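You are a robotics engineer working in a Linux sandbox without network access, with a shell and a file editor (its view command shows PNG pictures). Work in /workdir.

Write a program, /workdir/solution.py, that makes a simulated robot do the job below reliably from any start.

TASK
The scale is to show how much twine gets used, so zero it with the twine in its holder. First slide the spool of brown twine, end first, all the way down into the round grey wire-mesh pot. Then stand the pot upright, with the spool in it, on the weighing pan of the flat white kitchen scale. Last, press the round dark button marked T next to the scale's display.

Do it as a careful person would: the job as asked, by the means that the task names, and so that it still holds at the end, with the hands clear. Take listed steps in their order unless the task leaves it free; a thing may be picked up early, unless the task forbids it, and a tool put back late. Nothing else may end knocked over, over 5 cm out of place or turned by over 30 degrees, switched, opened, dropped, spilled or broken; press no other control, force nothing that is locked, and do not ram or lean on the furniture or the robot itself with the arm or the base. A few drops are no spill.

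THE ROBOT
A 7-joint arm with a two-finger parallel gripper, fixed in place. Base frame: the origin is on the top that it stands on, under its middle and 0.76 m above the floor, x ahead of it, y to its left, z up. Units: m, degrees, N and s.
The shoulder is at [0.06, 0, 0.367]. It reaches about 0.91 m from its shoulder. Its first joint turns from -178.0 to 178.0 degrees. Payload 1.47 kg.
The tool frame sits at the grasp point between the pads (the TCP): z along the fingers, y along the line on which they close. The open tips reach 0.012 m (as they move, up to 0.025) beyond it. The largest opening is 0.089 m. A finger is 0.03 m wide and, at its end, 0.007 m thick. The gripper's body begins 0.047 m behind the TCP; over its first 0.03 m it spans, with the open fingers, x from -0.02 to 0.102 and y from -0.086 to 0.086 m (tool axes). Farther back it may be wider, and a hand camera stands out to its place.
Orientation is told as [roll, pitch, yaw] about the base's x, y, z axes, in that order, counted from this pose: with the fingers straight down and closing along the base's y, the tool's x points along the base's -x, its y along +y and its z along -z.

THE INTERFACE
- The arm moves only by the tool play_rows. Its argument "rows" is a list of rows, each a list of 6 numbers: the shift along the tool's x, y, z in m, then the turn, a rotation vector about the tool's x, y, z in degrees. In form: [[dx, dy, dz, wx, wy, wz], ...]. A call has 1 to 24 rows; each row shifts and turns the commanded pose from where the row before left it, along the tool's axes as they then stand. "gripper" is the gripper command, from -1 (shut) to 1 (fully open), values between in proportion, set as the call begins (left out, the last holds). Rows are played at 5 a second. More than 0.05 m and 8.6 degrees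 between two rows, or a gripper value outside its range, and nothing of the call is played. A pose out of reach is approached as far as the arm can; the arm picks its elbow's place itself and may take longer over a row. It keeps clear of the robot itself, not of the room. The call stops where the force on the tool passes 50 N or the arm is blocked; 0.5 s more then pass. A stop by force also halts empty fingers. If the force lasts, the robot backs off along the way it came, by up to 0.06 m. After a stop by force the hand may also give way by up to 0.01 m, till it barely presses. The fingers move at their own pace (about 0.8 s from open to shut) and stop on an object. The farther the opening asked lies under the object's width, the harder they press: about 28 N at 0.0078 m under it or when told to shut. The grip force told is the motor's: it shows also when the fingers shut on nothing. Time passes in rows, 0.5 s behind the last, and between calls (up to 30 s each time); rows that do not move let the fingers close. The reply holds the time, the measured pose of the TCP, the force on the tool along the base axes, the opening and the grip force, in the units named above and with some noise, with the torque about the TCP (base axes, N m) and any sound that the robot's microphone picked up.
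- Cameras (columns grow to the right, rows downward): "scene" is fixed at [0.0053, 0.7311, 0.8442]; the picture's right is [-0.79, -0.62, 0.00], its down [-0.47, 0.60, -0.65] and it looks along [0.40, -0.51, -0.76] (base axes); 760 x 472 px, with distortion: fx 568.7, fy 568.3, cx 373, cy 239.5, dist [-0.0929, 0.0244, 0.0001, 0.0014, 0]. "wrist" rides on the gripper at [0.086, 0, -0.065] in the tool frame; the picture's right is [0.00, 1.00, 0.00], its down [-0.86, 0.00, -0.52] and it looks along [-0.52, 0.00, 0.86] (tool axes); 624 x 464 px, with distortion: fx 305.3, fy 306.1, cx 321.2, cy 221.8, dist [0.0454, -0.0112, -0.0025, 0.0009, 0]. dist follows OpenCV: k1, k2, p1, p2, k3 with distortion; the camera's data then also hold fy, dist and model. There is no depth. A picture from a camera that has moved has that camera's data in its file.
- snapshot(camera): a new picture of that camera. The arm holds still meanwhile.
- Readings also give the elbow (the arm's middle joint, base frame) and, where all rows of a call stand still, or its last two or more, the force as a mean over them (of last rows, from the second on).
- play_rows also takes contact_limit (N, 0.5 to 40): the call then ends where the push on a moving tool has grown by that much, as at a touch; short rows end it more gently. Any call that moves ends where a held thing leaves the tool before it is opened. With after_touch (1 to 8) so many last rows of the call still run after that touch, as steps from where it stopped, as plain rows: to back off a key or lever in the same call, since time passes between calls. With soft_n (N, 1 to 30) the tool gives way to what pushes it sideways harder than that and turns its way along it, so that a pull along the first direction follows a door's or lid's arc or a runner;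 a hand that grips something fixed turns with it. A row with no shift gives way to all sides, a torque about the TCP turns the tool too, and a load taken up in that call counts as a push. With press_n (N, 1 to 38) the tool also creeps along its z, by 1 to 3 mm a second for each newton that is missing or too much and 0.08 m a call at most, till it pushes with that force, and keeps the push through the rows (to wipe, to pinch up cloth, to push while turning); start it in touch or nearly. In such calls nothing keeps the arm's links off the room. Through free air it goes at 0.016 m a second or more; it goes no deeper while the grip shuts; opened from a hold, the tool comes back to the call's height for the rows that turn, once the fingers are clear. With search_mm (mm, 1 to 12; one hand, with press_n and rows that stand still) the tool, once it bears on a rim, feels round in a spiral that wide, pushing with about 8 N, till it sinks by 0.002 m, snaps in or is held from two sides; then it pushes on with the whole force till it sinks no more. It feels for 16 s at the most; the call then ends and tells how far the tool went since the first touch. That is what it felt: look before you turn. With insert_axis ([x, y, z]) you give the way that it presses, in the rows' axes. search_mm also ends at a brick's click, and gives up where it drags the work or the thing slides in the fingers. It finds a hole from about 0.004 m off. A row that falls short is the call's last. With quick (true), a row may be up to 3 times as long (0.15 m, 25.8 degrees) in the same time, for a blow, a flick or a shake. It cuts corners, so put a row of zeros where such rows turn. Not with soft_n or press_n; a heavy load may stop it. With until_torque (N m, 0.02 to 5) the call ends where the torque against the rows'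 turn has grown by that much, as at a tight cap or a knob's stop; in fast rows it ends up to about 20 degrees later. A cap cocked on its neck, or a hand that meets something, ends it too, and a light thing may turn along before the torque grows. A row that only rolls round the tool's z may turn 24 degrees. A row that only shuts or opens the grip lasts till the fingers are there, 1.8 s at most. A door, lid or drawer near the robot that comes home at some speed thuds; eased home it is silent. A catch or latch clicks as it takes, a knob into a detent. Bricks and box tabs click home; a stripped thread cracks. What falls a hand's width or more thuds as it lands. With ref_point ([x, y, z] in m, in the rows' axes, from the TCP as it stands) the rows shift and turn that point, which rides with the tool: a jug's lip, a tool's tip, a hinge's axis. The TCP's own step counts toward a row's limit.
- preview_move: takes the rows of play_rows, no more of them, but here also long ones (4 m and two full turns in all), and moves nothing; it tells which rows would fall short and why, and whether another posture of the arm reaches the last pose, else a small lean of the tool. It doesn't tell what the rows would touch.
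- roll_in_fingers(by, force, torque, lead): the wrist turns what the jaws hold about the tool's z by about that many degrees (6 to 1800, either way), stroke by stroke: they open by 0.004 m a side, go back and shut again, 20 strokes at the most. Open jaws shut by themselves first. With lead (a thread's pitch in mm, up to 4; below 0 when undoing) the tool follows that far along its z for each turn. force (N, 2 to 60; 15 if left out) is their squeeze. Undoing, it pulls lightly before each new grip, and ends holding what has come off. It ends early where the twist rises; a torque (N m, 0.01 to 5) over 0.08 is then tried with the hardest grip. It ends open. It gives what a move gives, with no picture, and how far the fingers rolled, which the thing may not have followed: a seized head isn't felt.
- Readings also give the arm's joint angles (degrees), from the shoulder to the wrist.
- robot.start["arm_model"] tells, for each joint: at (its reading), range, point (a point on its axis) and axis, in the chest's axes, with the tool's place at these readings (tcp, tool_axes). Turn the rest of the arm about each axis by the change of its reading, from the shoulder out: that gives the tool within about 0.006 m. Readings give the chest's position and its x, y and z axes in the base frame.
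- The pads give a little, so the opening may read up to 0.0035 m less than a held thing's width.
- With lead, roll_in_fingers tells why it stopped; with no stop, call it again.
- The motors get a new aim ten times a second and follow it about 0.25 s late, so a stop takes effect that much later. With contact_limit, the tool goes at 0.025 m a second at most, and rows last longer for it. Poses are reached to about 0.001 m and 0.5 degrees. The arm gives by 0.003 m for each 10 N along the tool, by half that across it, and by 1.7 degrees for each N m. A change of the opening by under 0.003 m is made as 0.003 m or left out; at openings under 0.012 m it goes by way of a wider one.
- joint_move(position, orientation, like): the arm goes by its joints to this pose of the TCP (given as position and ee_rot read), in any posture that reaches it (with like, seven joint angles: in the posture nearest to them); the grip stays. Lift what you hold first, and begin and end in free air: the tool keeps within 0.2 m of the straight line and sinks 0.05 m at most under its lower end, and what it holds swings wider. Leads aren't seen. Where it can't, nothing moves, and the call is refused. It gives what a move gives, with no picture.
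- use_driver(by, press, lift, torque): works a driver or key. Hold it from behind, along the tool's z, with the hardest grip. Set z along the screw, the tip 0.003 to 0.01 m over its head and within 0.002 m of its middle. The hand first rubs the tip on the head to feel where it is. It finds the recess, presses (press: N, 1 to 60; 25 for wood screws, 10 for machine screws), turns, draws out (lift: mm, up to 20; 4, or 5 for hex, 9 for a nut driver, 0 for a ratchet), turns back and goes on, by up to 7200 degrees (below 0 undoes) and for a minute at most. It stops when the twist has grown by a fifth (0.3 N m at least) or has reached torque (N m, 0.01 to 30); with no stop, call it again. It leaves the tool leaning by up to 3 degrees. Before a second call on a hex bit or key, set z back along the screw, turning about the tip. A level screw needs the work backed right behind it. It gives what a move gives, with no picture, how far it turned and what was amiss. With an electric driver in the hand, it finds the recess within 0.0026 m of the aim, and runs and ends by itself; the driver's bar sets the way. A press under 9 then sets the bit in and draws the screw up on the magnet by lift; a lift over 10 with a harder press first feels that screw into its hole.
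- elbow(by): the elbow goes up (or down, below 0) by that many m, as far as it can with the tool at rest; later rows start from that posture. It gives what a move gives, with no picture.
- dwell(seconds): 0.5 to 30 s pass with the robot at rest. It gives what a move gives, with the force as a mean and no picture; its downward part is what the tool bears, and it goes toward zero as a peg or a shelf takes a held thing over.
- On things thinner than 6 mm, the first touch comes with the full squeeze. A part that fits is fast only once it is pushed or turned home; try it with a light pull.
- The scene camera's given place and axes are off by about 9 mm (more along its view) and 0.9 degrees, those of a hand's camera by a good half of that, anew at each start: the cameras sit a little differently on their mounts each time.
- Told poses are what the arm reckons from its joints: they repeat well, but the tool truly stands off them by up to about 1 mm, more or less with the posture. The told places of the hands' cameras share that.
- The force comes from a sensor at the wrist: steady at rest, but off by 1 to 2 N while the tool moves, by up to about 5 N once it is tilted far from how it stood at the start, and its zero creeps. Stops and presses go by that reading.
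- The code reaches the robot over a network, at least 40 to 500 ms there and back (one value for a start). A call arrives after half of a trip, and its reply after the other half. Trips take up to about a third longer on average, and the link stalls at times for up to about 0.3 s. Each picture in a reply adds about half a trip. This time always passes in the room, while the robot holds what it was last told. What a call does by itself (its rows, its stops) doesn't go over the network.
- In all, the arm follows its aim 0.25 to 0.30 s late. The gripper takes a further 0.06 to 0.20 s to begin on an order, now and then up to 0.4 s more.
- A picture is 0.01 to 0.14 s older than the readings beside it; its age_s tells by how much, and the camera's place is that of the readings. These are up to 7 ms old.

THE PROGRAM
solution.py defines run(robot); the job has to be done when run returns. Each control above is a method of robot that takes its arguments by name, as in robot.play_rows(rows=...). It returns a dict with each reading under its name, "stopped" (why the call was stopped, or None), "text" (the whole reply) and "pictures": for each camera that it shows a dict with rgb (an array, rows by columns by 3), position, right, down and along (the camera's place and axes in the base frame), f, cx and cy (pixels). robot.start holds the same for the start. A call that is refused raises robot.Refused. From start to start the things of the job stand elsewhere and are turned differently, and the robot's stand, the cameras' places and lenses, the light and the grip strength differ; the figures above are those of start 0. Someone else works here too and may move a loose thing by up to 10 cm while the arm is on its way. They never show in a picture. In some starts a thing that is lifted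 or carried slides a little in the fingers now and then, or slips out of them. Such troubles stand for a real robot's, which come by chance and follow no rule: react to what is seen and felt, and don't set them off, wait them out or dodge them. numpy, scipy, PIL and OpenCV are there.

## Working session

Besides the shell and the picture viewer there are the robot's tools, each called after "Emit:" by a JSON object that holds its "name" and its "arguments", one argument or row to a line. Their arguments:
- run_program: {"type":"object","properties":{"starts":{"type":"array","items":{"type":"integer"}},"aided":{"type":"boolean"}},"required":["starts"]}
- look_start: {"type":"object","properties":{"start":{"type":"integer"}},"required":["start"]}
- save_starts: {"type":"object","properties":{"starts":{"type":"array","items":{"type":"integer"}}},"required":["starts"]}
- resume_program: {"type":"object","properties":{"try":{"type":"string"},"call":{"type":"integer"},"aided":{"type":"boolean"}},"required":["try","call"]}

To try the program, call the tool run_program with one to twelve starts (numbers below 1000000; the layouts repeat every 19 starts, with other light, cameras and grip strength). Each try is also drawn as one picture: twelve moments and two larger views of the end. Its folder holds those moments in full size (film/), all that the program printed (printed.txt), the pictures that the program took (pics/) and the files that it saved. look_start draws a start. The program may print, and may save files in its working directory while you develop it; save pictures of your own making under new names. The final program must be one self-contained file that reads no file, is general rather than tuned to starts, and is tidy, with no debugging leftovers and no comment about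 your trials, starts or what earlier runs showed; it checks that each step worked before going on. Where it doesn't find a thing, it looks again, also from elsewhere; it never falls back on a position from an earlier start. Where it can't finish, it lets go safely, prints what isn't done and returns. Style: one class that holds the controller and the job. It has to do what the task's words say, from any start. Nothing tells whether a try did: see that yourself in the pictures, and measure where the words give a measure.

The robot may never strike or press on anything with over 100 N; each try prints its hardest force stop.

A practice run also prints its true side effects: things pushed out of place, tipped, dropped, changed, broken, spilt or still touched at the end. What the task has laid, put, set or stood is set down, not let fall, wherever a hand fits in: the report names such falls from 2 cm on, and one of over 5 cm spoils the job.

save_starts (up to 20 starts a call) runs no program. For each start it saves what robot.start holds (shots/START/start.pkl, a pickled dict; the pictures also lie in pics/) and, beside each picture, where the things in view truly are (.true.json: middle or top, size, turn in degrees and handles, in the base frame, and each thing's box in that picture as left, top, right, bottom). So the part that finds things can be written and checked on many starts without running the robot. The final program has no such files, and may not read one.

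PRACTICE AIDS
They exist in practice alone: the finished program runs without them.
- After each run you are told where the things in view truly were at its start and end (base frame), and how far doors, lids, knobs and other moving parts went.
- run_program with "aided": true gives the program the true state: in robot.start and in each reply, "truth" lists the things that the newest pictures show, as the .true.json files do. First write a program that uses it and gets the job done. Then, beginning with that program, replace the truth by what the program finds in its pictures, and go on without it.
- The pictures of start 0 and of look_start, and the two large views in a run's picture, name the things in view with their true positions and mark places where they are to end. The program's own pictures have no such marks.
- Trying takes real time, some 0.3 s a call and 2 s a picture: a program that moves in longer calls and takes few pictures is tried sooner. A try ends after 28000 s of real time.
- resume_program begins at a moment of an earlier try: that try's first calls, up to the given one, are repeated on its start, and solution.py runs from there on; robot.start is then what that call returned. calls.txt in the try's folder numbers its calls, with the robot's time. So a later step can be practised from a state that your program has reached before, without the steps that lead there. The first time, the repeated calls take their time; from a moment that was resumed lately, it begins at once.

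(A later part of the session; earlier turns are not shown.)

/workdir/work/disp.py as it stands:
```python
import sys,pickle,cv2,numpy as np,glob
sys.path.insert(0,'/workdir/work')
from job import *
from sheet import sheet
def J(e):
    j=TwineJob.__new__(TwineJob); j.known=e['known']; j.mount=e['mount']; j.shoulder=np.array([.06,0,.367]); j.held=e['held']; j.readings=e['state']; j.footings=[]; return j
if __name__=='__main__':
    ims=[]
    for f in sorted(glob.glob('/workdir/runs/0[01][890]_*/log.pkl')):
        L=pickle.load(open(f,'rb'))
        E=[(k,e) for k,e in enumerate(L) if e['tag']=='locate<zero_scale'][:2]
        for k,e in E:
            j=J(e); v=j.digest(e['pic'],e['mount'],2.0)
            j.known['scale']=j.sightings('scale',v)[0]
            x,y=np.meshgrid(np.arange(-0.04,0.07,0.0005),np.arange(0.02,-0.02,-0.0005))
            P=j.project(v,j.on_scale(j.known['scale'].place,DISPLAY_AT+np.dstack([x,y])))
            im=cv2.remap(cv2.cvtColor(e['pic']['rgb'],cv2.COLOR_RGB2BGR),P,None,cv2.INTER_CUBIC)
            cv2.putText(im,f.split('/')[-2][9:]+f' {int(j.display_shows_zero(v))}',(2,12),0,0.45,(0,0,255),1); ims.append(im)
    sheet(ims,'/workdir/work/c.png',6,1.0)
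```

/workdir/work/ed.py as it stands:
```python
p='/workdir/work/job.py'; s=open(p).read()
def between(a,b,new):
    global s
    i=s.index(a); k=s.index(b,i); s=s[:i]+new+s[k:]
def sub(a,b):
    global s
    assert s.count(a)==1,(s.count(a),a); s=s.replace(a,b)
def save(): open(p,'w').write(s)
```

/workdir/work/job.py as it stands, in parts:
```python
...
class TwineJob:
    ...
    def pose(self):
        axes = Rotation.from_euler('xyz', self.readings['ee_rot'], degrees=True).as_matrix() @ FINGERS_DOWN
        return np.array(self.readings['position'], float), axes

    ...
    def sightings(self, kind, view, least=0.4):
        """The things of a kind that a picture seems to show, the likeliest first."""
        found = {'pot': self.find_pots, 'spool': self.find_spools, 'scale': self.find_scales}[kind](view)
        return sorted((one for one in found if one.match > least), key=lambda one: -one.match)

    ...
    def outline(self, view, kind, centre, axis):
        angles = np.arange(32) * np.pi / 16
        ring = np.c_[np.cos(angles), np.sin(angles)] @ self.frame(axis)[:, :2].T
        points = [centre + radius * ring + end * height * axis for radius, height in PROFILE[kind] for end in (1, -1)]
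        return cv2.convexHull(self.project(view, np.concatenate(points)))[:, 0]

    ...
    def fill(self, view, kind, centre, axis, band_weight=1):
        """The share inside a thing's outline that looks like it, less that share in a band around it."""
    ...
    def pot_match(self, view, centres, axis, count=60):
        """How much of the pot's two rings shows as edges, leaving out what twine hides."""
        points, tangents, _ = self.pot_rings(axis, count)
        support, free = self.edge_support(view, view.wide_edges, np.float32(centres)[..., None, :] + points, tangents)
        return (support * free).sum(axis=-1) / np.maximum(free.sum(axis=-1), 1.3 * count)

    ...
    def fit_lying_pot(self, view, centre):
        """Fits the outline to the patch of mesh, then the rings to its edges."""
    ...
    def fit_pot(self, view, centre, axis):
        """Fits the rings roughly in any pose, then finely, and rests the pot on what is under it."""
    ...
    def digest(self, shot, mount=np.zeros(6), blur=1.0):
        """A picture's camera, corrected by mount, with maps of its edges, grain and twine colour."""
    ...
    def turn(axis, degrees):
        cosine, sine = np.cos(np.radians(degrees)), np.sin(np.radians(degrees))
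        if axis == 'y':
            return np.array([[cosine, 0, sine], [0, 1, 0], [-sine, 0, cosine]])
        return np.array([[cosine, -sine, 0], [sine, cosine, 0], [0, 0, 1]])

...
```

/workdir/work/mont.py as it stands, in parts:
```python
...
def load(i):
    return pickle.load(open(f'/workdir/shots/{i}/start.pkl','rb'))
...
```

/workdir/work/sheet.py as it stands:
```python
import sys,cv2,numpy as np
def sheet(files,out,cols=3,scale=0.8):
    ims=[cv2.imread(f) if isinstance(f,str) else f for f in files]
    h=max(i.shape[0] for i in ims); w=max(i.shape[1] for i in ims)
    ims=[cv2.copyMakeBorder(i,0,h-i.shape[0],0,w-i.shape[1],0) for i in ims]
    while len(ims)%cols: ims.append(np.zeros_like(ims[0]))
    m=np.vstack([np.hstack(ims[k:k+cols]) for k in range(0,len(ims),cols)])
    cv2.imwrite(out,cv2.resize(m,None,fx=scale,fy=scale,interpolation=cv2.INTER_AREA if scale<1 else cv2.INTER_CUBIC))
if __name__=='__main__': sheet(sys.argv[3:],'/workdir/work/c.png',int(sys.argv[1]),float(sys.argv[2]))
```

Emit:
{"name": "run_program", "arguments": {
  "starts": [1,3,8,6,2,12,14,17],
  "aided": true
}}

```text
start 1: the program ran to its end; ended at 336 s after 187 calls; force stops 0; side effects: none; picture: runs/021_start1/film.png
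truly, at the start (base frame, m): cord spool middle [0.313, -0.209, 0.056], turned 173.0 degrees; pen pot middle [0.429, -0.325, 0.049], turned -62.0 degrees; kitchen scale pan top [0.513, -0.487, 0.018], turned -45.0 degrees; kitchen scale tare button middle [0.478, -0.6, 0.019], slid to -0.0 (shut 0.0, open 0.002); green and white spare braid middle [0.467, -0.247, 0.003], its own corners [[0.634, -0.434, 0.003], [0.653, -0.414, 0.003], [0.3, -0.061, 0.003], [0.28, -0.081, 0.003]], 100% lying open; kitchen scale middle [0.5, -0.5, 0.009], turned -45.0 degrees; length of red ribbon middle [0.512, -0.223, 0.0], its own corners [[0.657, -0.361, 0.0], [0.666, -0.351, 0.0], [0.367, -0.086, 0.0], [0.358, -0.096, 0.0]], 100% lying open; length of white cord middle [0.543, -0.161, 0.002]; clothes peg middle [0.595, -0.089, 0.005], turned 95.0 degrees; peg jaw middle [0.601, -0.084, 0.005], turned to -0.0 degrees (shut 0.0, open 14.0)
truly, at the end (base frame, m): cord spool middle [0.511, -0.486, 0.078], turned 143.0 degrees; pen pot middle [0.512, -0.486, 0.067], turned 32.0 degrees; kitchen scale tare button middle [0.478, -0.6, 0.019], slid to -0.0 (shut 0.0, open 0.002); kitchen scale middle [0.5, -0.5, 0.009], turned -45.0 degrees; green and white spare braid middle [0.467, -0.247, 0.003], its own corners [[0.634, -0.434, 0.003], [0.653, -0.414, 0.003], [0.3, -0.061, 0.003], [0.28, -0.081, 0.003]], 100% lying open; length of red ribbon middle [0.512, -0.223, 0.0], its own corners [[0.657, -0.361, 0.0], [0.666, -0.351, 0.0], [0.367, -0.086, 0.0], [0.358, -0.096, 0.0]], 100% lying open; length of white cord middle [0.543, -0.161, 0.002]
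truly, parts that move: kitchen scale tare button slides from 0 (shut) to 2 (open) mm: -0 at the start, -0 to -0 on the way, -0 at the end; peg jaw turns from 0 (shut) to 14 (open) degrees: -0 at the start, -0 to -0 on the way, -0 at the end; peg jaw turns from 0 (shut) to 14 (open) degrees: -0 at the start, -0 to -0 on the way, -0 at the end; peg jaw turns from 0 (shut) to 14 (open) degrees: -0 at the start, -0 to -0 on the way, -0 at the end; peg jaw turns from 0 (shut) to 14 (open) degrees: -0 at the start, -0 to -0 on the way, -0 at the end
Done: the spool is in the pot, the pot is on the pan, and the scale is zeroed.

start 3: the program ran to its end; ended at 325 s after 164 calls; force stops 0; side effects: pen pot tipped; picture: runs/021_start3/film.png
truly, at the start (base frame, m): cord spool middle [0.255, -0.187, 0.056], turned -79.0 degrees; pen pot middle [0.24, -0.354, 0.049], turned -52.0 degrees; kitchen scale pan top [0.473, -0.447, 0.018], turned -45.0 degrees; kitchen scale tare button middle [0.438, -0.559, 0.019], slid to -0.0 (shut 0.0, open 0.002); red and white braid middle [0.429, 0.082, 0.087], its own corners [[0.283, 0.002, 0.003], [0.294, -0.024, 0.003], [0.511, 0.133, 0.03], [0.49, 0.152, 0.029]], 63% lying open; flat-back pearl middle [0.657, -0.053, 0.006], turned -45.0 degrees; flat-back pearl middle [0.692, -0.071, 0.006], turned -45.0 degrees; ribbon rose middle [0.674, -0.019, 0.01], turned 49.0 degrees; flat-back pearl middle [0.709, -0.109, 0.006], turned -45.0 degrees; ribbon rose middle [0.699, -0.033, 0.01], turned 62.0 degrees; flat-back pearl middle [0.732, -0.116, 0.006], turned -45.0 degrees; ribbon rose middle [0.733, -0.064, 0.01], turned -12.0 degrees; unfinished rope basket middle [0.43, 0.132, 0.089], turned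 137.0 degrees; trim tray middle [0.732, -0.06, 0.009], turned -45.0 degrees; flat-back pearl middle [0.747, -0.148, 0.006], turned -45.0 degrees; clothes peg middle [0.736, -0.23, 0.005], turned 95.0 degrees
truly, at the end (base frame, m): cord spool middle [0.267, -0.355, 0.036], turned 112.0 degrees; pen pot middle [0.256, -0.36, 0.039], turned -63.0 degrees; kitchen scale pan top [0.473, -0.447, 0.018], turned -45.0 degrees; kitchen scale tare button middle [0.438, -0.559, 0.019], slid to -0.0 (shut 0.0, open 0.002); peeled glue drip middle [-0.132, 0.438, 0.001], turned 35.0 degrees; drip tile middle [-0.036, 0.41, 0.004], turned -41.0 degrees; peeled glue drip middle [-0.115, 0.468, 0.001], turned -45.0 degrees; glue gun cord middle [0.014, 0.293, 0.006]; peeled glue drip middle [-0.103, 0.491, 0.001], turned -5.0 degrees; glue gun plug middle [-0.085, 0.594, 0.043], turned -45.0 degrees; hot glue stick middle [0.038, 0.484, 0.005], turned 45.0 degrees; hot glue stick middle [0.051, 0.497, 0.005], turned 45.0 degrees; hot glue stick middle [0.065, 0.511, 0.005], turned 45.0 degrees; fan plug middle [-0.007, 0.672, 0.043], turned 135.0 degrees; loaded glue stick middle [0.211, 0.168, 0.113], slid to 0.0 (shut 0.0, open 0.1)
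truly, parts that move: kitchen scale tare button slides from 0 (shut) to 2 (open) mm: -0 at the start, -0 to -0 on the way, -0 at the end; loaded glue stick slides from 0 (shut) to 100 (open) mm: 0 at the start, 0 to 0 on the way, 0 at the end; glue gun trigger turns from 0 (shut) to 22 (open) degrees: -0 at the start, -0 to -0 on the way, -0 at the end; glue gun switch slides from 0 (shut) to 7 (open) mm: 7 at the start, 7 to 7 on the way, 7 at the end; feed collar slides from 0 (shut) to 6 (open) mm: -0 at the start, -0 to -0 on the way, -0 at the end; peg jaw turns from 0 (shut) to 14 (open) degrees: -0 at the start, -0 to -0 on the way, -0 at the end; desk fan vanes turns from 0 (shut) to 180 (open) degrees: 0 at the start, 0 to 0 on the way, 0 at the end; wire stand turns from 0 (shut) to 70 (open) degrees: -0 at the start, -0 to -0 on the way, -0 at the end
Stopped, because the pot is nowhere to be seen. Not done: put the spool into the pot; stand the pot on the pan; zero the scale.

start 8: the program ran to its end; ended at 265 s after 151 calls; force stops 0; side effects: none; picture: runs/021_start8/film.png
truly, at the start (base frame, m): cord spool middle [0.315, -0.344, 0.056], turned -142.0 degrees; pen pot middle [0.468, -0.348, 0.049], turned 134.0 degrees; kitchen scale pan top [0.577, -0.551, 0.018], turned -45.0 degrees; kitchen scale tare button middle [0.542, -0.663, 0.019], slid to -0.0 (shut 0.0, open 0.002)
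truly, at the end (base frame, m): cord spool middle [0.577, -0.548, 0.078], turned -170.0 degrees; pen pot middle [0.577, -0.547, 0.067], turned 88.0 degrees; kitchen scale tare button middle [0.542, -0.663, 0.019], slid to -0.0 (shut 0.0, open 0.002); kitchen scale middle [0.564, -0.563, 0.009], turned -45.0 degrees; green and white spare braid middle [0.608, -0.389, 0.003], its own corners [[0.775, -0.575, 0.003], [0.795, -0.555, 0.003], [0.441, -0.202, 0.003], [0.422, -0.222, 0.003]], 100% lying open; length of red ribbon middle [0.654, -0.365, 0.0], its own corners [[0.799, -0.502, 0.0], [0.808, -0.492, 0.0], [0.508, -0.227, 0.0], [0.499, -0.237, 0.0]], 100% lying open; length of white cord middle [0.685, -0.303, 0.002]; clothes peg middle [0.736, -0.23, 0.005], turned 95.0 degrees; peg jaw middle [0.743, -0.225, 0.005], turned to -0.0 degrees (shut 0.0, open 14.0)
truly, parts that move: kitchen scale tare button slides from 0 (shut) to 2 (open) mm: -0 at the start, -0 to 1.2 on the way, -0 at the end; peg jaw turns from 0 (shut) to 14 (open) degrees: -0 at the start, -0 to -0 on the way, -0 at the end; peg jaw turns from 0 (shut) to 14 (open) degrees: -0 at the start, -0 to -0 on the way, -0 at the end; peg jaw turns from 0 (shut) to 14 (open) degrees: -0 at the start, -0 to -0 on the way, -0 at the end; peg jaw turns from 0 (shut) to 14 (open) degrees: -0 at the start, -0 to -0 on the way, -0 at the end
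Done: the spool is in the pot, the pot is on the pan, and the scale is zeroed.

start 6: the program ran to its end; ended at 267 s after 155 calls; force stops 0; side effects: none; picture: runs/021_start6/film.png
truly, at the start (base frame, m): cord spool middle [0.429, -0.149, 0.056], turned -17.0 degrees; pen pot middle [0.375, -0.314, 0.049], turned 173.0 degrees; kitchen scale pan top [0.51, -0.484, 0.018], turned -45.0 degrees; kitchen scale tare button middle [0.475, -0.597, 0.019], slid to -0.0 (shut 0.0, open 0.002); red and white braid middle [0.429, 0.082, 0.087], its own corners [[0.283, 0.002, 0.003], [0.294, -0.024, 0.003], [0.511, 0.133, 0.03], [0.49, 0.152, 0.029]], 63% lying open; kitchen scale middle [0.497, -0.497, 0.009], turned -45.0 degrees; green and white spare braid middle [0.608, -0.389, 0.003], its own corners [[0.775, -0.575, 0.003], [0.795, -0.555, 0.003], [0.441, -0.202, 0.003], [0.422, -0.222, 0.003]], 100% lying open; unfinished rope basket middle [0.43, 0.132, 0.089], turned 137.0 degrees; loaded glue stick middle [0.211, 0.168, 0.113], slid to 0.0 (shut 0.0, open 0.1); length of red ribbon middle [0.654, -0.365, 0.0], its own corners [[0.799, -0.502, 0.0], [0.808, -0.492, 0.0], [0.508, -0.227, 0.0], [0.499, -0.237, 0.0]], 100% lying open; length of white cord middle [0.685, -0.303, 0.002]
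truly, at the end (base frame, m): cord spool middle [0.508, -0.48, 0.078], turned -40.0 degrees; pen pot middle [0.509, -0.482, 0.067], turned 3.0 degrees; kitchen scale pan top [0.51, -0.484, 0.018], turned -45.0 degrees; kitchen scale tare button middle [0.475, -0.597, 0.019], slid to -0.0 (shut 0.0, open 0.002); kitchen scale middle [0.497, -0.497, 0.009], turned -45.0 degrees; green and white spare braid middle [0.608, -0.389, 0.003], its own corners [[0.775, -0.575, 0.003], [0.795, -0.555, 0.003], [0.441, -0.202, 0.003], [0.422, -0.222, 0.003]], 100% lying open; length of red ribbon middle [0.654, -0.365, 0.0], its own corners [[0.799, -0.502, 0.0], [0.808, -0.492, 0.0], [0.508, -0.227, 0.0], [0.499, -0.237, 0.0]], 100% lying open; length of white cord middle [0.685, -0.303, 0.002]; clothes peg middle [0.736, -0.23, 0.005], turned 95.0 degrees; peg jaw middle [0.743, -0.225, 0.005], turned to -0.0 degrees (shut 0.0, open 14.0)
truly, parts that move: kitchen scale tare button slides from 0 (shut) to 2 (open) mm: -0 at the start, -0 to 1 on the way, -0 at the end; loaded glue stick slides from 0 (shut) to 100 (open) mm: 0 at the start, 0 to 0 on the way, 0 at the end; peg jaw turns from 0 (shut) to 14 (open) degrees: -0 at the start, -0 to -0 on the way, -0 at the end; peg jaw turns from 0 (shut) to 14 (open) degrees: -0 at the start, -0 to -0 on the way, -0 at the end; peg jaw turns from 0 (shut) to 14 (open) degrees: -0 at the start, -0 to -0 on the way, -0 at the end
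Done: the spool is in the pot, the pot is on the pan, and the scale is zeroed.

start 2: the program ran to its end; ended at 626 s after 442 calls; force stops 0; side effects: pen pot tipped; picture: runs/021_start2/film.png
truly, at the start (base frame, m): cord spool middle [0.34, -0.078, 0.056], turned -141.0 degrees; pen pot middle [0.405, 0.034, 0.049], turned -115.0 degrees; kitchen scale pan top [0.669, 0.018, 0.018], turned 0.0 degrees; kitchen scale tare button middle [0.724, -0.086, 0.019], slid to -0.0 (shut 0.0, open 0.002)
truly, at the end (base frame, m): cord spool middle [0.222, 0.008, 0.057], turned -44.0 degrees; pen pot middle [0.33, 0.031, 0.04], turned -80.0 degrees; kitchen scale pan top [0.669, 0.018, 0.018], turned 0.0 degrees; kitchen scale tare button middle [0.724, -0.086, 0.019], slid to -0.0 (shut 0.0, open 0.002); green and white spare braid middle [0.505, 0.155, 0.003], its own corners [[0.755, 0.141, 0.003], [0.755, 0.169, 0.003], [0.255, 0.169, 0.003], [0.255, 0.141, 0.003]], 100% lying open; length of red ribbon middle [0.52, 0.204, 0.0], its own corners [[0.72, 0.21, 0.0], [0.719, 0.223, 0.0], [0.32, 0.198, 0.0], [0.321, 0.185, 0.0]], 100% lying open; length of white cord middle [0.498, 0.27, 0.002]
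truly, parts that move: kitchen scale tare button slides from 0 (shut) to 2 (open) mm: -0 at the start, -0 to -0 on the way, -0 at the end; peg jaw turns from 0 (shut) to 14 (open) degrees: -0 at the start, -0 to -0 on the way, -0 at the end
Stopped, because it kept going wrong. Not done: put the spool into the pot; stand the pot on the pan; zero the scale.

start 12: the program ran to its end; ended at 301 s after 158 calls; force stops 0; side effects: none; picture: runs/021_start12/film.png
truly, at the start (base frame, m): cord spool middle [0.424, 0.309, 0.056], turned -80.0 degrees; pen pot middle [0.26, 0.344, 0.049], turned 42.0 degrees; kitchen scale pan top [0.547, 0.572, 0.018], turned 45.0 degrees; kitchen scale tare button middle [0.659, 0.537, 0.019], slid to -0.0 (shut 0.0, open 0.002); red and white braid middle [-0.153, 0.359, 0.087], its own corners [[-0.073, 0.212, 0.003], [-0.047, 0.223, 0.003], [-0.204, 0.44, 0.03], [-0.223, 0.419, 0.029]], 63% lying open; flat-back pearl middle [-0.018, 0.586, 0.006], turned 45.0 degrees; ribbon rose middle [-0.051, 0.603, 0.01], turned 139.0 degrees; flat-back pearl middle [0.001, 0.622, 0.006], turned 45.0 degrees; ribbon rose middle [-0.037, 0.629, 0.01], turned 152.0 degrees; unfinished rope basket middle [-0.202, 0.359, 0.089], turned -133.0 degrees; flat-back pearl middle [0.038, 0.638, 0.006], turned 45.0 degrees; ribbon rose middle [-0.006, 0.663, 0.01], turned 78.0 degrees; trim tray middle [-0.01, 0.661, 0.009], turned 45.0 degrees; flat-back pearl middle [0.046, 0.661, 0.006], turned 45.0 degrees; ribbon bow middle [-0.079, 0.645, 0.008], turned 73.0 degrees; flat-back pearl middle [0.078, 0.676, 0.006], turned 45.0 degrees
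truly, at the end (base frame, m): cord spool middle [0.549, 0.572, 0.078], turned -70.0 degrees; pen pot middle [0.547, 0.574, 0.067], turned -160.0 degrees; kitchen scale pan top [0.547, 0.572, 0.018], turned 45.0 degrees; kitchen scale tare button middle [0.659, 0.537, 0.019], slid to -0.0 (shut 0.0, open 0.002); kitchen scale middle [0.559, 0.559, 0.009], turned 45.0 degrees; green and white spare braid middle [0.316, 0.541, 0.003], its own corners [[0.505, 0.704, 0.003], [0.485, 0.724, 0.003], [0.121, 0.384, 0.003], [0.139, 0.363, 0.003]], 100% lying open; length of red ribbon middle [0.294, 0.583, 0.0], its own corners [[0.432, 0.728, 0.0], [0.422, 0.737, 0.0], [0.157, 0.437, 0.0], [0.167, 0.428, 0.0]], 100% lying open; length of white cord middle [0.232, 0.614, 0.002]
truly, parts that move: kitchen scale tare button slides from 0 (shut) to 2 (open) mm: -0 at the start, -0 to -0 on the way, -0 at the end; loaded glue stick slides from 0 (shut) to 100 (open) mm: 0 at the start, 0 to 0 on the way, 0 at the end; peg jaw turns from 0 (shut) to 14 (open) degrees: -0 at the start, -0 to -0 on the way, -0 at the end; peg jaw turns from 0 (shut) to 14 (open) degrees: -0 at the start, -0 to -0 on the way, -0 at the end; peg jaw turns from 0 (shut) to 14 (open) degrees: -0 at the start, -0 to -0 on the way, -0 at the end; bottom left trim cabinet drawer slides from 0 (shut) to 109 (open) mm: 0 at the start, 0 to 0 on the way, 0 at the end
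Done: the spool is in the pot, the pot is on the pan, and the scale is zeroed.

start 14: the program ran to its end; ended at 237 s after 140 calls; force stops 0; side effects: none; picture: runs/021_start14/film.png
truly, at the start (base frame, m): cord spool middle [0.195, 0.195, 0.056], turned 77.0 degrees; pen pot middle [0.354, 0.424, 0.049], turned 4.0 degrees; kitchen scale pan top [0.55, 0.575, 0.018], turned 45.0 degrees; kitchen scale tare button middle [0.663, 0.541, 0.019], slid to -0.0 (shut 0.0, open 0.002)
truly, at the end (base frame, m): cord spool middle [0.548, 0.573, 0.078], turned 80.0 degrees; pen pot middle [0.547, 0.573, 0.067], turned -29.0 degrees; kitchen scale tare button middle [0.663, 0.541, 0.019], slid to -0.0 (shut 0.0, open 0.002); kitchen scale middle [0.563, 0.563, 0.009], turned 45.0 degrees; green and white spare braid middle [0.318, 0.537, 0.003], its own corners [[0.505, 0.704, 0.003], [0.485, 0.724, 0.003], [0.132, 0.37, 0.003], [0.151, 0.351, 0.003]], 100% lying open; length of red ribbon middle [0.294, 0.583, 0.0], its own corners [[0.432, 0.728, 0.0], [0.422, 0.737, 0.0], [0.157, 0.437, 0.0], [0.167, 0.428, 0.0]], 100% lying open; length of white cord middle [0.232, 0.614, 0.002]
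truly, parts that move: kitchen scale tare button slides from 0 (shut) to 2 (open) mm: -0 at the start, -0 to -0 on the way, -0 at the end; peg jaw turns from 0 (shut) to 14 (open) degrees: -0 at the start, -0 to -0 on the way, -0 at the end; peg jaw turns from 0 (shut) to 14 (open) degrees: -0 at the start, -0 to -0 on the way, -0 at the end; peg jaw turns from 0 (shut) to 14 (open) degrees: -0 at the start, -0 to -0 on the way, -0 at the end; peg jaw turns from 0 (shut) to 14 (open) degrees: -0 at the start, -0 to -0 on the way, -0 at the end
Done: the spool is in the pot, the pot is on the pan, and the scale is zeroed.

start 17: the program ran to its end; ended at 893 s after 408 calls; force stops 0; side effects: pen pot tipped; pen pot was let fall 2 cm into its place; picture: runs/021_start17/film.png
truly, at the start (base frame, m): cord spool middle [0.494, 0.098, 0.056], turned -171.0 degrees; pen pot middle [0.374, 0.063, 0.049], turned -172.0 degrees; kitchen scale pan top [0.792, -0.032, 0.018], turned 0.0 degrees; kitchen scale tare button middle [0.847, -0.136, 0.019], slid to -0.0 (shut 0.0, open 0.002)
truly, at the end (base frame, m): cord spool middle [0.375, 0.091, 0.035], turned 142.0 degrees; pen pot middle [0.368, 0.082, 0.039], turned 143.0 degrees; kitchen scale pan top [0.792, -0.032, 0.018], turned 0.0 degrees; kitchen scale tare button middle [0.847, -0.136, 0.019], slid to -0.0 (shut 0.0, open 0.002); red and white braid middle [0.395, 0.312, 0.087], its own corners [[0.349, 0.152, 0.003], [0.375, 0.141, 0.003], [0.417, 0.405, 0.03], [0.389, 0.404, 0.029]], 63% lying open; loaded glue stick middle [0.179, 0.218, 0.113], slid to 0.0005 (shut 0.0, open 0.1); glue gun trigger middle [0.186, 0.245, 0.046], turned to -0.0 degrees (shut 0.0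, open 22.0); unfinished rope basket middle [0.361, 0.347, 0.089], turned -178.0 degrees; glue gun middle [0.187, 0.254, 0.066], turned -1.0 degrees; kitchen scale middle [0.792, -0.05, 0.009], turned 0.0 degrees; cord offcut middle [0.231, 0.307, 0.003], turned 0.0 degrees; ribbon scrap middle [0.189, 0.32, 0.0], its own corners [[0.183, 0.311, 0.0], [0.196, 0.311, 0.0], [0.196, 0.33, 0.0], [0.183, 0.33, 0.0]], 100% lying open
truly, parts that move: kitchen scale tare button slides from 0 (shut) to 2 (open) mm: -0 at the start, -0 to -0 on the way, -0 at the end; loaded glue stick slides from 0 (shut) to 100 (open) mm: 0 at the start, 0 to 0.5 on the way, 0.5 at the end; glue gun trigger turns from 0 (shut) to 22 (open) degrees: -0 at the start, -0 to -0 on the way, -0 at the end; glue gun switch slides from 0 (shut) to 7 (open) mm: 7 at the start, 7 to 7 on the way, 7 at the end; feed collar slides from 0 (shut) to 6 (open) mm: -0 at the start, -0 to -0 on the way, -0 at the end; wire stand turns from 0 (shut) to 70 (open) degrees: -0 at the start, -0 to -0 on the way, -0 at the end
Stopped, because it kept going wrong. Not done: put the spool into the pot; stand the pot on the pan; zero the scale.
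```

```bash
cd /workdir; python3 work/ev.py runs/021_* | cut -c1-1300
```

```text
021_start1 P(e5) cal W P in.20(e94)(z0.87) S planNone/ plan0/1,0 st0.65 SLIP pickF P planNone/ plan0/2,0 againNone pickF P planNone/ plan0/-2,0 st0.63 SLIP PRE empty ([0.395, -0.33, 0.04], 90) ([0.313, -0.209, 0.056], 0) P(z0.0) mouthT planNone/ plan50/79,15 st0.81 again(z0.0) st0.83 down P S plan0/0,0 st0.98 held past.74 slideT P in.86 ~pv ~pv ~pv ~pv ~pv ~pv ~pv ~pv ~pv ~pv ~pv ~pv ~pv ~pv ~pv ~pv ~pv ~pv ~pv ~pv ~pv ~pv ~pv ~pv ~pv ~pv ~pv ~pv ~pv ~pv ~pv ~pv ~pv plan25/23,0 st0.7 down P in.86 W click v displT P in.87
021_start12 P(e7) cal W P S planNone/ plan0/0,0 st0.55 SLIP PRE empty ([0.228, 0.343, 0.04], 90) ([0.424, 0.309, 0.056], 0) P(e4)(z0.0) mouthT planNone/ plan55/84,15 st0.53 again(e4)(z0.0) st0.7 SLIP carryF P(z0.0) mouthT planNone/ plan55/67,15 st0.51 again(z0.0) st0.68 down P S plan0/0,0 st0.99 held past.68 slideT P in.82 plan15/0,0 st0.37 down P in.92 W click v displT P in.92
021_start14 P(e8) cal W P S plan-10/-25,0 st0.98 held past.81 slideT P in.86 plan15/5,0 st0.57 SLIP PRE edge ([0.383, 0.489, 0.039], 91) ([0.376, 0.48, 0.036], 91) P(z0.0) mouthF planNone/ ~pv plan-35/-6,-30 st0.58 again(z0.0) st0.51 down P in.90 plan5/-16,0 in.95 st0.87 held past.64 slideT P in.87 plan15/4,0 st0.61 down P in.95 W click v displT P in.94
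021_start17 P(e4) cal W P S plan0/-3,0 st0.98 held past.78 slideT P in.84 planNone/ plan0/-1,0 st0.54 ~pv SLIP PRE full ([0.386, 0.077, 0.039], 91) ([0.394, 0.085, 0.035], 91) P(e23)(z0.0) mouthF planNone/ plan50/-47,-31 st0.14 again(e23)(z0.0) pickF P(e21)(z0.0) mouthT planNone/ plan-45/-51,0 st0.09 again(e21)(z0.0) pickF P(e23)(z0.0) mouthT planNone/ plan-60/-53,0 st0.11 again(e23)(z0.0) pickF P(e22)(z0.0) mouthT planNone/ ~pv ~pv plan-45/-49,0 st0.1 again(e22)(z0.0) pickF P(e26)(z0.0) mouthF planNone/ plan55/-44,-31 st0.16 again(e26)(z0.0) pickF P(e25)(z0.0) mouthF planNone/ plan65/-47,-31 st0.13 again(e25)(z0.0) pickF P(e22)(z0.0) mouthF planNone/ plan70/-42,-31 st0.2 again(e22)(z0.0) pickF P(e24)(z0.0) mouthT planNone/ plan-45/-46,0 st0.11 again(e24)(z0.0) pickF P(e22)(z0.0) mouthF planNone/ ~pv plan65/-43,31 st0.11 again(e22)(z0.0) pickF P(e29)(z0.0) mouthT planNone/ plan-35/-45,0 pickF P(e22)(z0.0) mouthT planNone/ plan-35/-48,0 st0.11 again(e22)(z0.0) pickF P(e24)(z0.0) mouthF planNone/ plan75/-41,31 st0.18 again(e24)(z0.0) pickF P(e23)(z0.0) mouthT planNone/ plan-50/-51,0 st0.1 again(e23)(z0.0) pickF P(e22)(z0.0) mouthF planNone/ plan45/-41,-46 st0.16 again(e22)(z0.0) st0.08 pickF P(e16)(z0.0) mouthF planNone/ plan50/-46,-31 st0.08 again(e16)(z0.0) pickF P(e22)(z0.0) mou
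021_start2 P cal W P S plan0/-4,0 st0.98 SLIP PRE rim ([0.331, 0.027, 0.04], 90) ([0.225, 0.01, 0.058], 160) P(e5)(z0.0) mouthF planNone/ ~pv ~pv ~pv ~pv ~pv ~pv ~pv plan-65/5,-29 st0.37 again(e5)(z0.0) pickF P(e5)(z0.0) mouthF planNone/ ~pv ~pv ~pv ~pv ~pv ~pv ~pv ~pv ~pv ~pv plan-65/5,-29 st0.38 again(e5)(z0.0) pickF P(e5)(z0.0) mouthF planNone/ ~pv ~pv ~pv ~pv ~pv ~pv ~pv ~pv ~pv plan-65/5,-29 st0.35 again(e5)(z0.0) pickF P(e5)(z0.0) mouthF planNone/ ~pv ~pv ~pv ~pv ~pv ~pv ~pv ~pv ~pv plan-65/5,-29 st0.36 again(e5)(z0.0) pickF P(e5)(z0.0) mouthF planNone/ ~pv ~pv ~pv ~pv ~pv ~pv ~pv ~pv ~pv plan-65/5,-29 st0.36 again(e5)(z0.0) pickF P(e4)(z0.0) mouthF planNone/ ~pv ~pv ~pv ~pv ~pv ~pv ~pv ~pv ~pv ~pv plan-65/5,-29 st0.38 again(e4)(z0.0) pickF P(e4)(z0.0) mouthF planNone/ ~pv ~pv ~pv ~pv ~pv ~pv ~pv ~pv ~pv plan-65/4,-29 st0.38 again(e4)(z0.0) pickF P(e5)(z0.0) mouthF planNone/ ~pv ~pv ~pv ~pv ~pv ~pv ~pv ~pv ~pv plan-65/4,-29 pickF P(e4)(z0.0) mouthF planNone/ ~pv ~pv ~pv ~pv ~pv ~pv ~pv ~pv ~pv plan-65/4,-29 pickF P(e5)(z0.0) mouthF planNone/ ~pv ~pv ~pv ~pv ~pv ~pv ~pv ~pv ~pv plan-65/4,-29 pickF P(e4)(z0.0) mouthF planNone/ ~pv ~pv ~pv ~pv ~pv ~pv ~pv ~pv ~pv ~pv plan-65/4,-29 pickF P(e4)(z0.0) mouthF planNone/ ~pv ~pv ~pv ~pv ~pv ~pv ~pv ~pv ~pv plan-65/4,-29 pickF P(e4)(
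021_start3 P cal W P S plan-5/4,0 st0.99 held past.80 slideT P in.87 planNone/ plan0/3,0 st0.53 SLIP PRE full ([0.262, -0.349, 0.039], 91) ([0.272, -0.345, 0.036], 91) ?s ?w ?s ?w ?s ?w ?s ?w P(e24)(z0.0) mouthT planNone/ plan55/67,0 st0.21 again(e24)(z0.0) st0.28 pickF ?s ?w ?s ?w ?s ?w ?s ?w ?s ?w ?s ?w ?s
021_start6 P cal W P S planNone/ plan0/5,0 st0.57 SLIP PRE empty ([0.359, -0.335, 0.04], 90) ([0.429, -0.149, 0.056], 0) P(z0.0) mouthF planNone/ plan50/-81,0 st0.84 again(z0.0) st0.87 SLIP carryF P(z0.0) mouthF planNone/ plan50/-58,0 st0.85 again(z0.0) st0.92 down P S plan0/2,0 st0.99 held past.78 slideT P in.88 plan0/-5,0 st0.49 down P in.85 W click v displT P in.84
021_start8 P(e4) cal W P S plan0/3,0 st0.98 held past.78 slideT P in.88 plan15/0,0 st0.62 SLIP PRE edge ([0.491, -0.412, 0.039], 91) ([0.483, -0.403, 0.036], 91) P(z0.0) mouthT planNone/ plan-35/2,60 st0.54 again(z0.0) pickF P(z0.0) mouthT planNone/ plan-35/2,-30 st0.55 again(z0.0) st0.21 down P in.89 plan5/-9,0 in.93 st0.89 held past.72 slideT P in.86 plan15/1,0 st0.62 down P in.90 W click v displT P in.89
```

```bash
cd /workdir; cat > work/t_show.py <<'E'
from disp import *
def draw(j,v,im,kind,c,a,col):
    cv2.polylines(im,[np.int32(j.outline(v,kind,c,a))],True,col,1)
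ims=[]
for arg in sys.argv[3:]:
    r,k=arg.split(':'); L=pickle.load(open(f'/workdir/runs/{r}/log.pkl','rb')); e=L[int(k)]
    j=J(e); v=j.digest(e['pic'],e['mount'],2.0); im=cv2.cvtColor(e['pic']['rgb'],cv2.COLOR_RGB2BGR)
    for p in j.sightings('pot',v,0.3)[:2]:
        draw(j,v,im,'pot',p.centre,p.axis,(0,0,255)); print(arg,np.round(p.centre,3),np.round(p.axis,2),round(p.match,2),e['truth']['pen pot']['centre'])
    cv2.putText(im,arg+' '+e['tag'],(5,20),0,0.6,(0,255,255),2); ims+= [im,cv2.cvtColor(np.uint8(v.like['pot']*255),cv2.COLOR_GRAY2BGR)]
sheet(ims,'/workdir/work/c.png',int(sys.argv[1]),float(sys.argv[2]))
E
for r in 17 3 2; do grep -a -A14 PRE runs/021_start$r/out.txt | grep -a "pic\|locate" | cut -c1-140; done; grep -a -A32 PRE runs/021_start2/out.txt | tail -16 | cut -c1-220
```

```text
    #58 pic 14 wrist locate<work
locate pot [0.386 0.054 0.04 ] ax [-0.8  0.6 -0. ] m 0.66 err [ -0.5 -23.1   1. ] tilt 91 (2s)
    #61 pic 15 wrist mouth_is_ahead<stand_pot_up
    #64 pic 16 wrist mouth_is_ahead<stand_pot_up
plan_pick ('pot', None) (0s)
plan_pick ('pot', ('lean', 50, 'spins', -47, -31)) (2s)
    #59 pic 14 wrist locate<work
    #62 pic 15 wrist locate<work
    #63 pic 16 scene guesses<locate
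    #65 pic 17 wrist guesses<locate
    #67 pic 18 wrist locate<work
    #68 pic 19 scene guesses<locate
    #35 pic 10 wrist locate<work
    #37 pic 11 wrist locate<work
locate pot [0.326 0.026 0.04 ] ax [0.99 0.16 0.  ] m 0.82 err [-4.6 -1.   0. ] tilt 90 (2s)
    #40 pic 12 wrist mouth_is_ahead<stand_pot_up
plan_pick ('pot', None) (0s)
    #47 preview would fall short: row 2, 3, 4, 5, 6 (row 2: joint 4 at its end (1 is at the shoulder); short by 0.046 m and 14
plan_pick ('pot', ('lean', -65, 'spins', 5, -29)) (2s)
    #49 play_ 84.0 [0.2809, -0.0048, 0.2401] [-32.5, 21.4, 176.2] F [-0.8, 0.1, -0.4] w 0.0889 0.0 q [-21, -59, -21, 180, 24, 58, -48]  
    #50 play_ 90.3 [0.2809, -0.0061, 0.1209] [-32.5, 21.3, 176.2] F [-0.3, 0.2, 0.0] w 0.0889 0.1 q [24, -62, -114, 177, -73, 35, -9]  
    #51 play_ 91.9 [0.2809, -0.0057, 0.1059] [-32.5, 21.3, 176.1] F [-0.2, -0.1, -0.1] w 0.0889 0.0 q [29, -62, -120, 175, -79, 32, -7]  
    #52 pic 13 wrist look_again<pick
still_there (np.True_, 0.37) (0s)
look_again pot [0.326 0.026 0.04 ] ax [-0.99 -0.16 -0.  ] m 0.82 err [-4.6 -1.   0. ] tilt 90 (0s)
    #53 play_ 93.7 [0.281, -0.0057, 0.1062] [-32.5, 21.3, 176.2] F [-0.2, 0.0, 0.0] w 0.0889 0.0 q [29, -62, -120, 175, -79, 32, -7]  
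    #54 play_ 96.7 [0.2901, 0.0081, 0.0697] [-32.4, 21.2, 176.3] F [0.1, -0.3, 0.7] w 0.0889 0.0 q [43, -68, -133, 169, -98, 28, 7] stopped in row 10: the force on the tool changed by as much  
    #55 play_ 98.9 [0.2746, -0.0147, 0.1302] [-32.5, 21.3, 176.2] F [-0.5, 0.1, -0.1] w 0.0889 0.2 q [17, -62, -108, 178, -66, 38, -15]  
pick False (2s)
    #56 play_ 100.4 [0.2745, -0.0147, 0.2396] [-32.3, 21.4, 176.1] F [-0.2, 0.1, -0.2] w 0.0889 0.0 q [4, -86, -70, 178, -36, 66, -8]  
    #57 play_ 103.0 [0.3257, 0.026, 0.2397] [0.2, 0.0, -174.5] F [0.0, 0.1, 0.2] w 0.0889 0.1 q [46, -45, -41, 162, -32, 60, 26]  
    #58 pic 14 wrist locate<work
locate pot [0.326 0.026 0.04 ] ax [ 0.99  0.16 -0.  ] m 0.82 err [-4.8 -0.6  0. ] tilt 90 (2s)
```

```bash
cd /workdir/work; python3 t_show.py 4 0.6 021_start17:14 021_start3:14 021_start2:11 021_start2:13
```

```text
021_start17:14 [0.386 0.054 0.04 ] [-0.8   0.59 -0.  ] 0.66 [0.386, 0.077, 0.039]
021_start17:14 [0.364 0.303 0.04 ] [0.81 0.59 0.  ] 0.58 [0.386, 0.077, 0.039]
021_start3:14 [ 0.288 -0.339  0.04 ] [-0.8  0.6  0. ] 0.52 [0.262, -0.349, 0.039]
021_start3:14 [ 0.253 -0.371  0.049] [0. 0. 1.] 0.37 [0.262, -0.349, 0.039]
021_start2:11 [0.326 0.026 0.04 ] [0.99 0.17 0.  ] 0.82 [0.331, 0.027, 0.04]
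021_start2:11 [0.239 0.012 0.04 ] [0.99 0.15 0.  ] 0.78 [0.331, 0.027, 0.04]
021_start2:13 [0.328 0.025 0.04 ] [ 0.99  0.16 -0.  ] 0.77 [0.331, 0.027, 0.04]
021_start2:13 [0.22  0.001 0.04 ] [-0.56  0.83 -0.  ] 0.49 [0.331, 0.027, 0.04]
```

View /workdir/work/c.png

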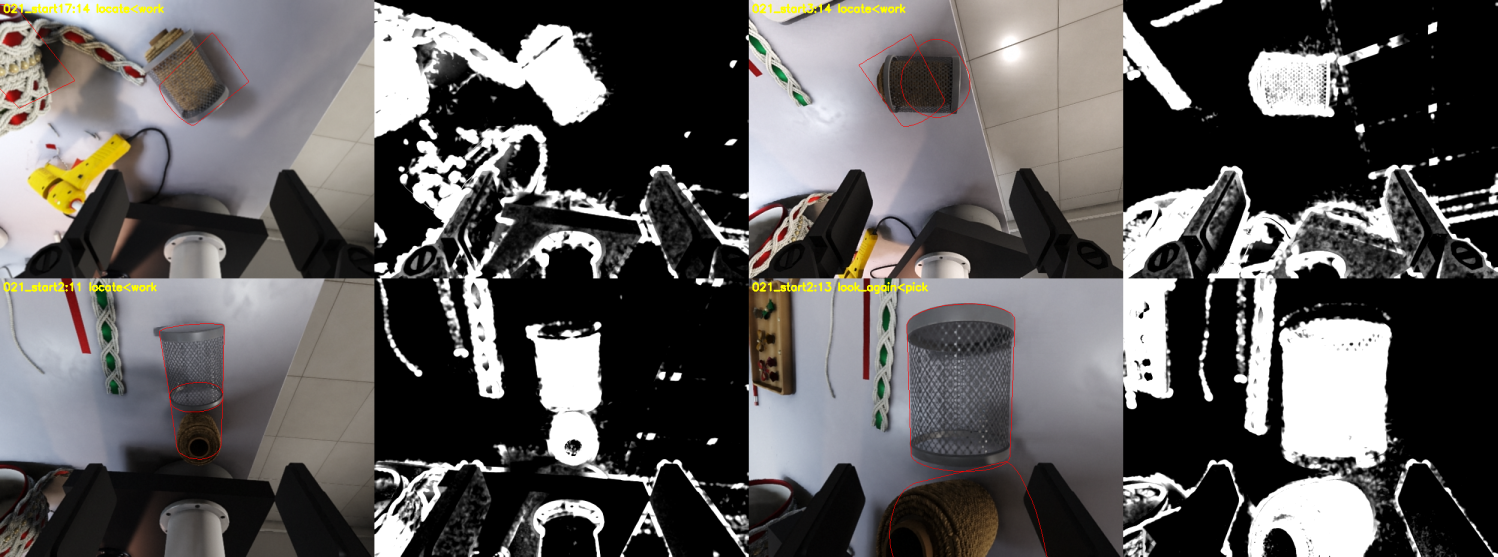

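```bash
cd /workdir/work; cat > t_lying.py <<'E'
from disp import *
from multiprocessing import Pool
import time
def one(f):
    out=[]
    L=pickle.load(open(f,'rb'))
    for k,e in enumerate(L):
        if e['tag']!='locate<work' or e['cam']!='wrist' or 'pen pot' not in e['truth']: continue
        P=e['truth']['pen pot']
        if not 80<P.get('tilt',0)<100: continue
        if np.linalg.norm(np.array(e['state']['position'][:2])-P['centre'][:2])>.10: continue
        if len(out)>=4: break
        j=J(e); v=j.digest(e['pic'],e['mount'],2.0); t=time.process_time()
        s=j.sightings('pot',v,0.0)
        if not s: out.append((f.split('/')[-2],k,None)); continue
        p=s[0]
        out.append((f.split('/')[-2],k,round(float(p.match),2),np.round((p.centre-P['centre'])*1e3).tolist(),round(np.degrees(np.arctan2(p.axis[1],p.axis[0])))%180,round(P['yaw'])%180,[round(float(q.match),2) for q in s[1:3]],round(time.process_time()-t,1)))
    return out
if __name__=='__main__':
    for r in sum(Pool(2).map(one,sorted(glob.glob('/workdir/runs/0*/log.pkl'))),[]): print(*r)
E
python3 t_lying.py
```

```text
018_start10 10 0.86 [-3.0, -2.0, 0.0] 119 29 [0.49, 0.28] 2.1
018_start10 21 0.9 [-2.0, -0.0, 0.0] 119 29 [0.49, 0.4] 2.2
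018_start11 13 0.92 [1.0, -2.0, 0.0] 143 53 [0.01] 2.1
018_start11 15 0.82 [2.0, -1.0, 0.0] 144 53 [0.44, 0.35] 1.9
018_start11 33 0.95 [1.0, -1.0, 0.0] 143 53 [0.5, 0.49] 2.2
018_start16 14 0.74 [1.0, -2.0, -0.0] 150 61 [0.3, 0.12] 1.6
018_start4 10 0.85 [-1.0, -1.0, 1.0] 80 172 [0.48, 0.41] 2.9
019_start10 27 0.81 [1.0, -1.0, 1.0] 102 7 [0.33, 0.32] 1.9
019_start10 31 0.79 [-3.0, 7.0, 1.0] 97 7 [0.35, 0.35] 2.3
019_start10 36 0.68 [0.0, 21.0, 1.0] 91 7 [0.39, 0.33] 1.8
019_start10 38 0.84 [-1.0, -4.0, 1.0] 99 7 [0.46, 0.39] 1.8
019_start11 13 0.92 [-1.0, -2.0, 0.0] 112 22 [0.5, 0.45] 2.9
019_start11 17 0.91 [-0.0, -3.0, 1.0] 113 21 [0.47, 0.4] 1.9
019_start16 22 0.68 [3.0, -5.0, 1.0] 168 76 [0.33, 0.32] 2.3
019_start4 14 0.87 [0.0, -1.0, 1.0] 127 38 [0.45, 0.35] 3.0
019_start4 16 0.68 [-6.0, 3.0, 1.0] 37 38 [0.55, 0.54] 2.8
019_start4 17 0.69 [-6.0, 3.0, 1.0] 37 38 [0.56, 0.55] 3.0
019_start4 20 0.65 [-2.0, 9.0, 1.0] 44 38 [0.57, 0.54] 2.7
020_start1 22 0.57 [-8.0, 28.0, 1.0] 23 38 [0.42, 0.11] 1.6
020_start1 23 0.44 [31.0, 13.0, 1.0] 119 38 [0.39, 0.38] 1.7
020_start1 25 0.74 [0.0, 1.0, 1.0] 40 38 [0.48, 0.43] 1.9
020_start1 26 0.75 [-2.0, 0.0, 1.0] 128 38 [0.37, 0.21] 1.8
020_start15 10 0.77 [-87.0, -18.0, 1.0] 16 94 [0.74, 0.35] 3.9
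020_start15 11 0.81 [-3.0, -2.0, 1.0] 4 94 [0.55, 0.33] 2.9
020_start6 24 0.73 [1.0, -1.0, 1.0] 164 76 [0.72, 0.39] 3.7
020_start6 25 0.76 [1.0, -1.0, 1.0] 163 76 [0.48, 0.24] 2.2
020_start6 30 0.77 [1.0, -1.0, 1.0] 162 75 [0.49, 0.25] 2.4
021_start1 16 0.81 [-2.0, -0.0, 0.0] 38 127 [0.55] 2.1
021_start12 10 0.86 [-4.0, 2.0, 0.0] 151 59 [0.42, 0.12] 1.8
021_start12 15 0.79 [-2.0, 1.0, -2.0] 138 49 [0.29, 0.27] 2.0
021_start14 15 0.64 [-6.0, -8.0, 1.0] 143 140 [0.46, 0.33] 1.5
021_start14 16 0.68 [-6.0, -8.0, 1.0] 143 140 [0.42, 0.39] 1.6
021_start14 17 0.8 [-3.0, -2.0, 1.0] 51 140 [0.38, 0.36] 1.7
021_start17 14 0.66 [-0.0, -23.0, 1.0] 143 134 [0.58, 0.42] 3.2
021_start17 18 0.67 [1.0, -21.0, 1.0] 140 134 [0.58, 0.43] 2.8
021_start17 22 0.65 [3.0, -23.0, 1.0] 141 134 [0.64, 0.41] 2.9
021_start17 26 0.69 [4.0, -22.0, 1.0] 142 134 [0.63, 0.43] 2.5
021_start2 10 0.77 [-5.0, -1.0, 0.0] 9 100 [0.41, 0.35] 1.7
021_start2 11 0.82 [-5.0, -1.0, 0.0] 10 100 [0.78, 0.36] 2.7
021_start2 14 0.82 [-5.0, -1.0, 0.0] 9 100 [0.78, 0.38] 2.6
021_start2 17 0.83 [-5.0, -1.0, 0.0] 9 100 [0.77, 0.38] 2.6
021_start3 14 0.52 [26.0, 10.0, 1.0] 143 118 [0.37, 0.34] 2.9
021_start3 15 0.6 [26.0, 11.0, 1.0] 140 118 [0.44, 0.41] 2.1
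021_start3 18 0.61 [19.0, 4.0, 1.0] 140 118 [0.44, 0.39] 2.5
021_start3 21 0.62 [21.0, 5.0, 1.0] 16 118 [0.39, 0.39] 2.6
021_start6 11 0.87 [-2.0, -1.0, 0.0] 46 135 [0.58, 0.34] 1.7
021_start6 16 0.84 [-1.0, -1.0, 0.0] 62 152 [0.55, 0.47] 2.2
021_start6 17 0.92 [-2.0, -0.0, 0.0] 63 152 [0.56, 0.37] 2.1
021_start8 15 0.65 [-15.0, -2.0, 1.0] 45 46 [0.39, 0.11] 1.7
021_start8 16 0.79 [-0.0, 2.0, 1.0] 138 46 [0.36, 0.27] 2.1
021_start8 19 0.78 [1.0, 1.0, 1.0] 138 46 [0.35, 0.28] 2.3
```

```bash
cd /workdir/work; python3 - <<'E'
from ed import *
between("    def fit_lying_pot(self, view, centre):","    def fit_pot(self, view, centre, axis):",'''    def fit_lying_pot(self, view, centre):
        """Tries the rings all about a patch of mesh, and fits the pose whose outline the patch fills best."""
        centres = centre + 0.003 * np.mgrid[-7:8, -7:8, 0:1].reshape(3, -1).T
        poses = []
        for axis in (self.turn('z', yaw)[:, 0] for yaw in range(0, 180, 6)):
            matches = self.pot_match(view, centres, axis)
            best = centres[np.argmax(matches)]
            poses.append((matches.max() + self.fill(view, 'pot', best, axis), best, axis))
        pot = self.fit_pot(view, *max(poses, key=lambda pose: pose[0])[1:])
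        pot.match = 0.5 * pot.match + 0.68 * self.fill(view, 'pot', pot.centre, pot.axis, band_weight=0.5)
        return pot

''')
save()
E
python3 t_lying.py
```

```text
018_start10 10 0.9 [-3.0, -2.0, 0.0] 118 29 [0.49, 0.28] 1.0
018_start10 21 0.9 [-2.0, -1.0, 0.0] 119 29 [0.49, 0.4] 1.0
018_start11 13 0.92 [1.0, -2.0, 0.0] 143 53 [0.01] 1.2
018_start11 15 0.82 [2.0, -1.0, 0.0] 144 53 [0.44, 0.35] 1.1
018_start11 33 0.95 [1.0, -1.0, 0.0] 143 53 [0.94, 0.5] 1.4
018_start16 14 0.74 [1.0, -2.0, 0.0] 150 61 [0.3, 0.12] 0.9
018_start4 10 0.85 [-1.0, -1.0, 1.0] 80 172 [0.48, 0.41] 1.5
019_start10 27 0.88 [-2.0, -2.0, 1.0] 98 7 [0.33, 0.32] 1.1
019_start10 31 0.82 [-2.0, -0.0, 1.0] 98 7 [0.35, 0.35] 1.1
019_start10 36 0.82 [-2.0, -0.0, 1.0] 98 7 [0.39, 0.33] 1.2
019_start10 38 0.84 [-1.0, -4.0, 1.0] 99 7 [0.46, 0.39] 1.4
019_start11 13 0.92 [-1.0, -2.0, -0.0] 112 22 [0.51, 0.45] 1.6
019_start11 17 0.91 [-0.0, -3.0, 1.0] 113 21 [0.47, 0.4] 1.2
019_start16 22 0.66 [1.0, -0.0, 1.0] 164 76 [0.33, 0.32] 1.1
019_start4 14 0.87 [0.0, -1.0, 1.0] 127 38 [0.45, 0.35] 1.3
019_start4 16 0.78 [1.0, 1.0, 1.0] 126 38 [0.55, 0.54] 1.7
019_start4 17 0.78 [1.0, -4.0, 1.0] 129 38 [0.56, 0.55] 1.6
019_start4 20 0.73 [-1.0, 0.0, 1.0] 127 38 [0.57, 0.54] 1.6
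020_start1 22 0.53 [-29.0, 36.0, 1.0] 47 38 [0.42, 0.11] 1.2
020_start1 23 0.59 [0.0, 1.0, 1.0] 129 38 [0.39, 0.38] 1.4
020_start1 25 0.77 [-1.0, 1.0, 1.0] 129 38 [0.48, 0.43] 1.4
020_start1 26 0.75 [-2.0, 0.0, 1.0] 128 38 [0.37, 0.21] 1.1
020_start15 10 0.76 [-89.0, -17.0, 1.0] 13 94 [0.74, 0.35] 1.6
020_start15 11 0.81 [-3.0, -2.0, 1.0] 4 94 [0.55, 0.33] 1.2
020_start6 24 0.73 [1.0, -1.0, 1.0] 164 76 [0.72, 0.39] 1.5
020_start6 25 0.76 [1.0, -1.0, 1.0] 163 76 [0.48, 0.24] 1.2
020_start6 30 0.77 [1.0, -1.0, 1.0] 162 75 [0.51, 0.25] 1.2
021_start1 16 0.76 [-3.0, 3.0, 0.0] 43 127 [0.55] 1.2
021_start12 10 0.86 [-4.0, 2.0, 0.0] 151 59 [0.42, 0.12] 1.0
021_start12 15 0.79 [-2.0, 1.0, -2.0] 138 49 [0.29, 0.27] 1.0
021_start14 15 0.8 [-4.0, -3.0, 1.0] 52 140 [0.46, 0.33] 1.0
021_start14 16 0.78 [-4.0, -4.0, 1.0] 52 140 [0.42, 0.39] 1.2
021_start14 17 0.84 [-3.0, -2.0, 1.0] 51 140 [0.38, 0.36] 1.4
021_start17 14 0.82 [-1.0, 0.0, 1.0] 46 134 [0.66, 0.42] 1.4
021_start17 18 0.84 [0.0, -1.0, 1.0] 44 134 [0.59, 0.43] 1.4
021_start17 22 0.78 [3.0, 0.0, 1.0] 42 134 [0.59, 0.41] 1.4
021_start17 26 0.78 [3.0, -1.0, 1.0] 42 134 [0.57, 0.43] 1.5
021_start2 10 0.77 [-6.0, -1.0, -0.0] 9 100 [0.41, 0.35] 1.0
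021_start2 11 0.82 [-5.0, -1.0, 0.0] 10 100 [0.77, 0.36] 1.2
021_start2 14 0.82 [-5.0, -1.0, 0.0] 9 100 [0.78, 0.38] 1.3
021_start2 17 0.82 [-5.0, -1.0, 0.0] 10 100 [0.77, 0.38] 1.3
021_start3 14 0.81 [-7.0, -1.0, 1.0] 28 118 [0.37, 0.34] 1.3
021_start3 15 0.83 [-1.0, 1.0, 1.0] 27 118 [0.44, 0.41] 1.7
021_start3 18 0.76 [-1.0, 2.0, 1.0] 25 118 [0.44, 0.39] 1.7
021_start3 21 0.75 [-1.0, 0.0, 1.0] 24 118 [0.39, 0.39] 1.8
021_start6 11 0.87 [-2.0, -1.0, 0.0] 46 135 [0.58, 0.34] 1.0
021_start6 16 0.84 [-1.0, -1.0, 0.0] 62 152 [0.55, 0.47] 1.1
021_start6 17 0.92 [-2.0, -0.0, 0.0] 63 152 [0.56, 0.37] 1.2
021_start8 15 0.63 [-2.0, 9.0, 1.0] 51 46 [0.39, 0.11] 1.1
021_start8 16 0.81 [1.0, 1.0, 1.0] 138 46 [0.36, 0.27] 1.3
021_start8 19 0.81 [1.0, 1.0, 1.0] 138 46 [0.35, 0.28] 1.4
```

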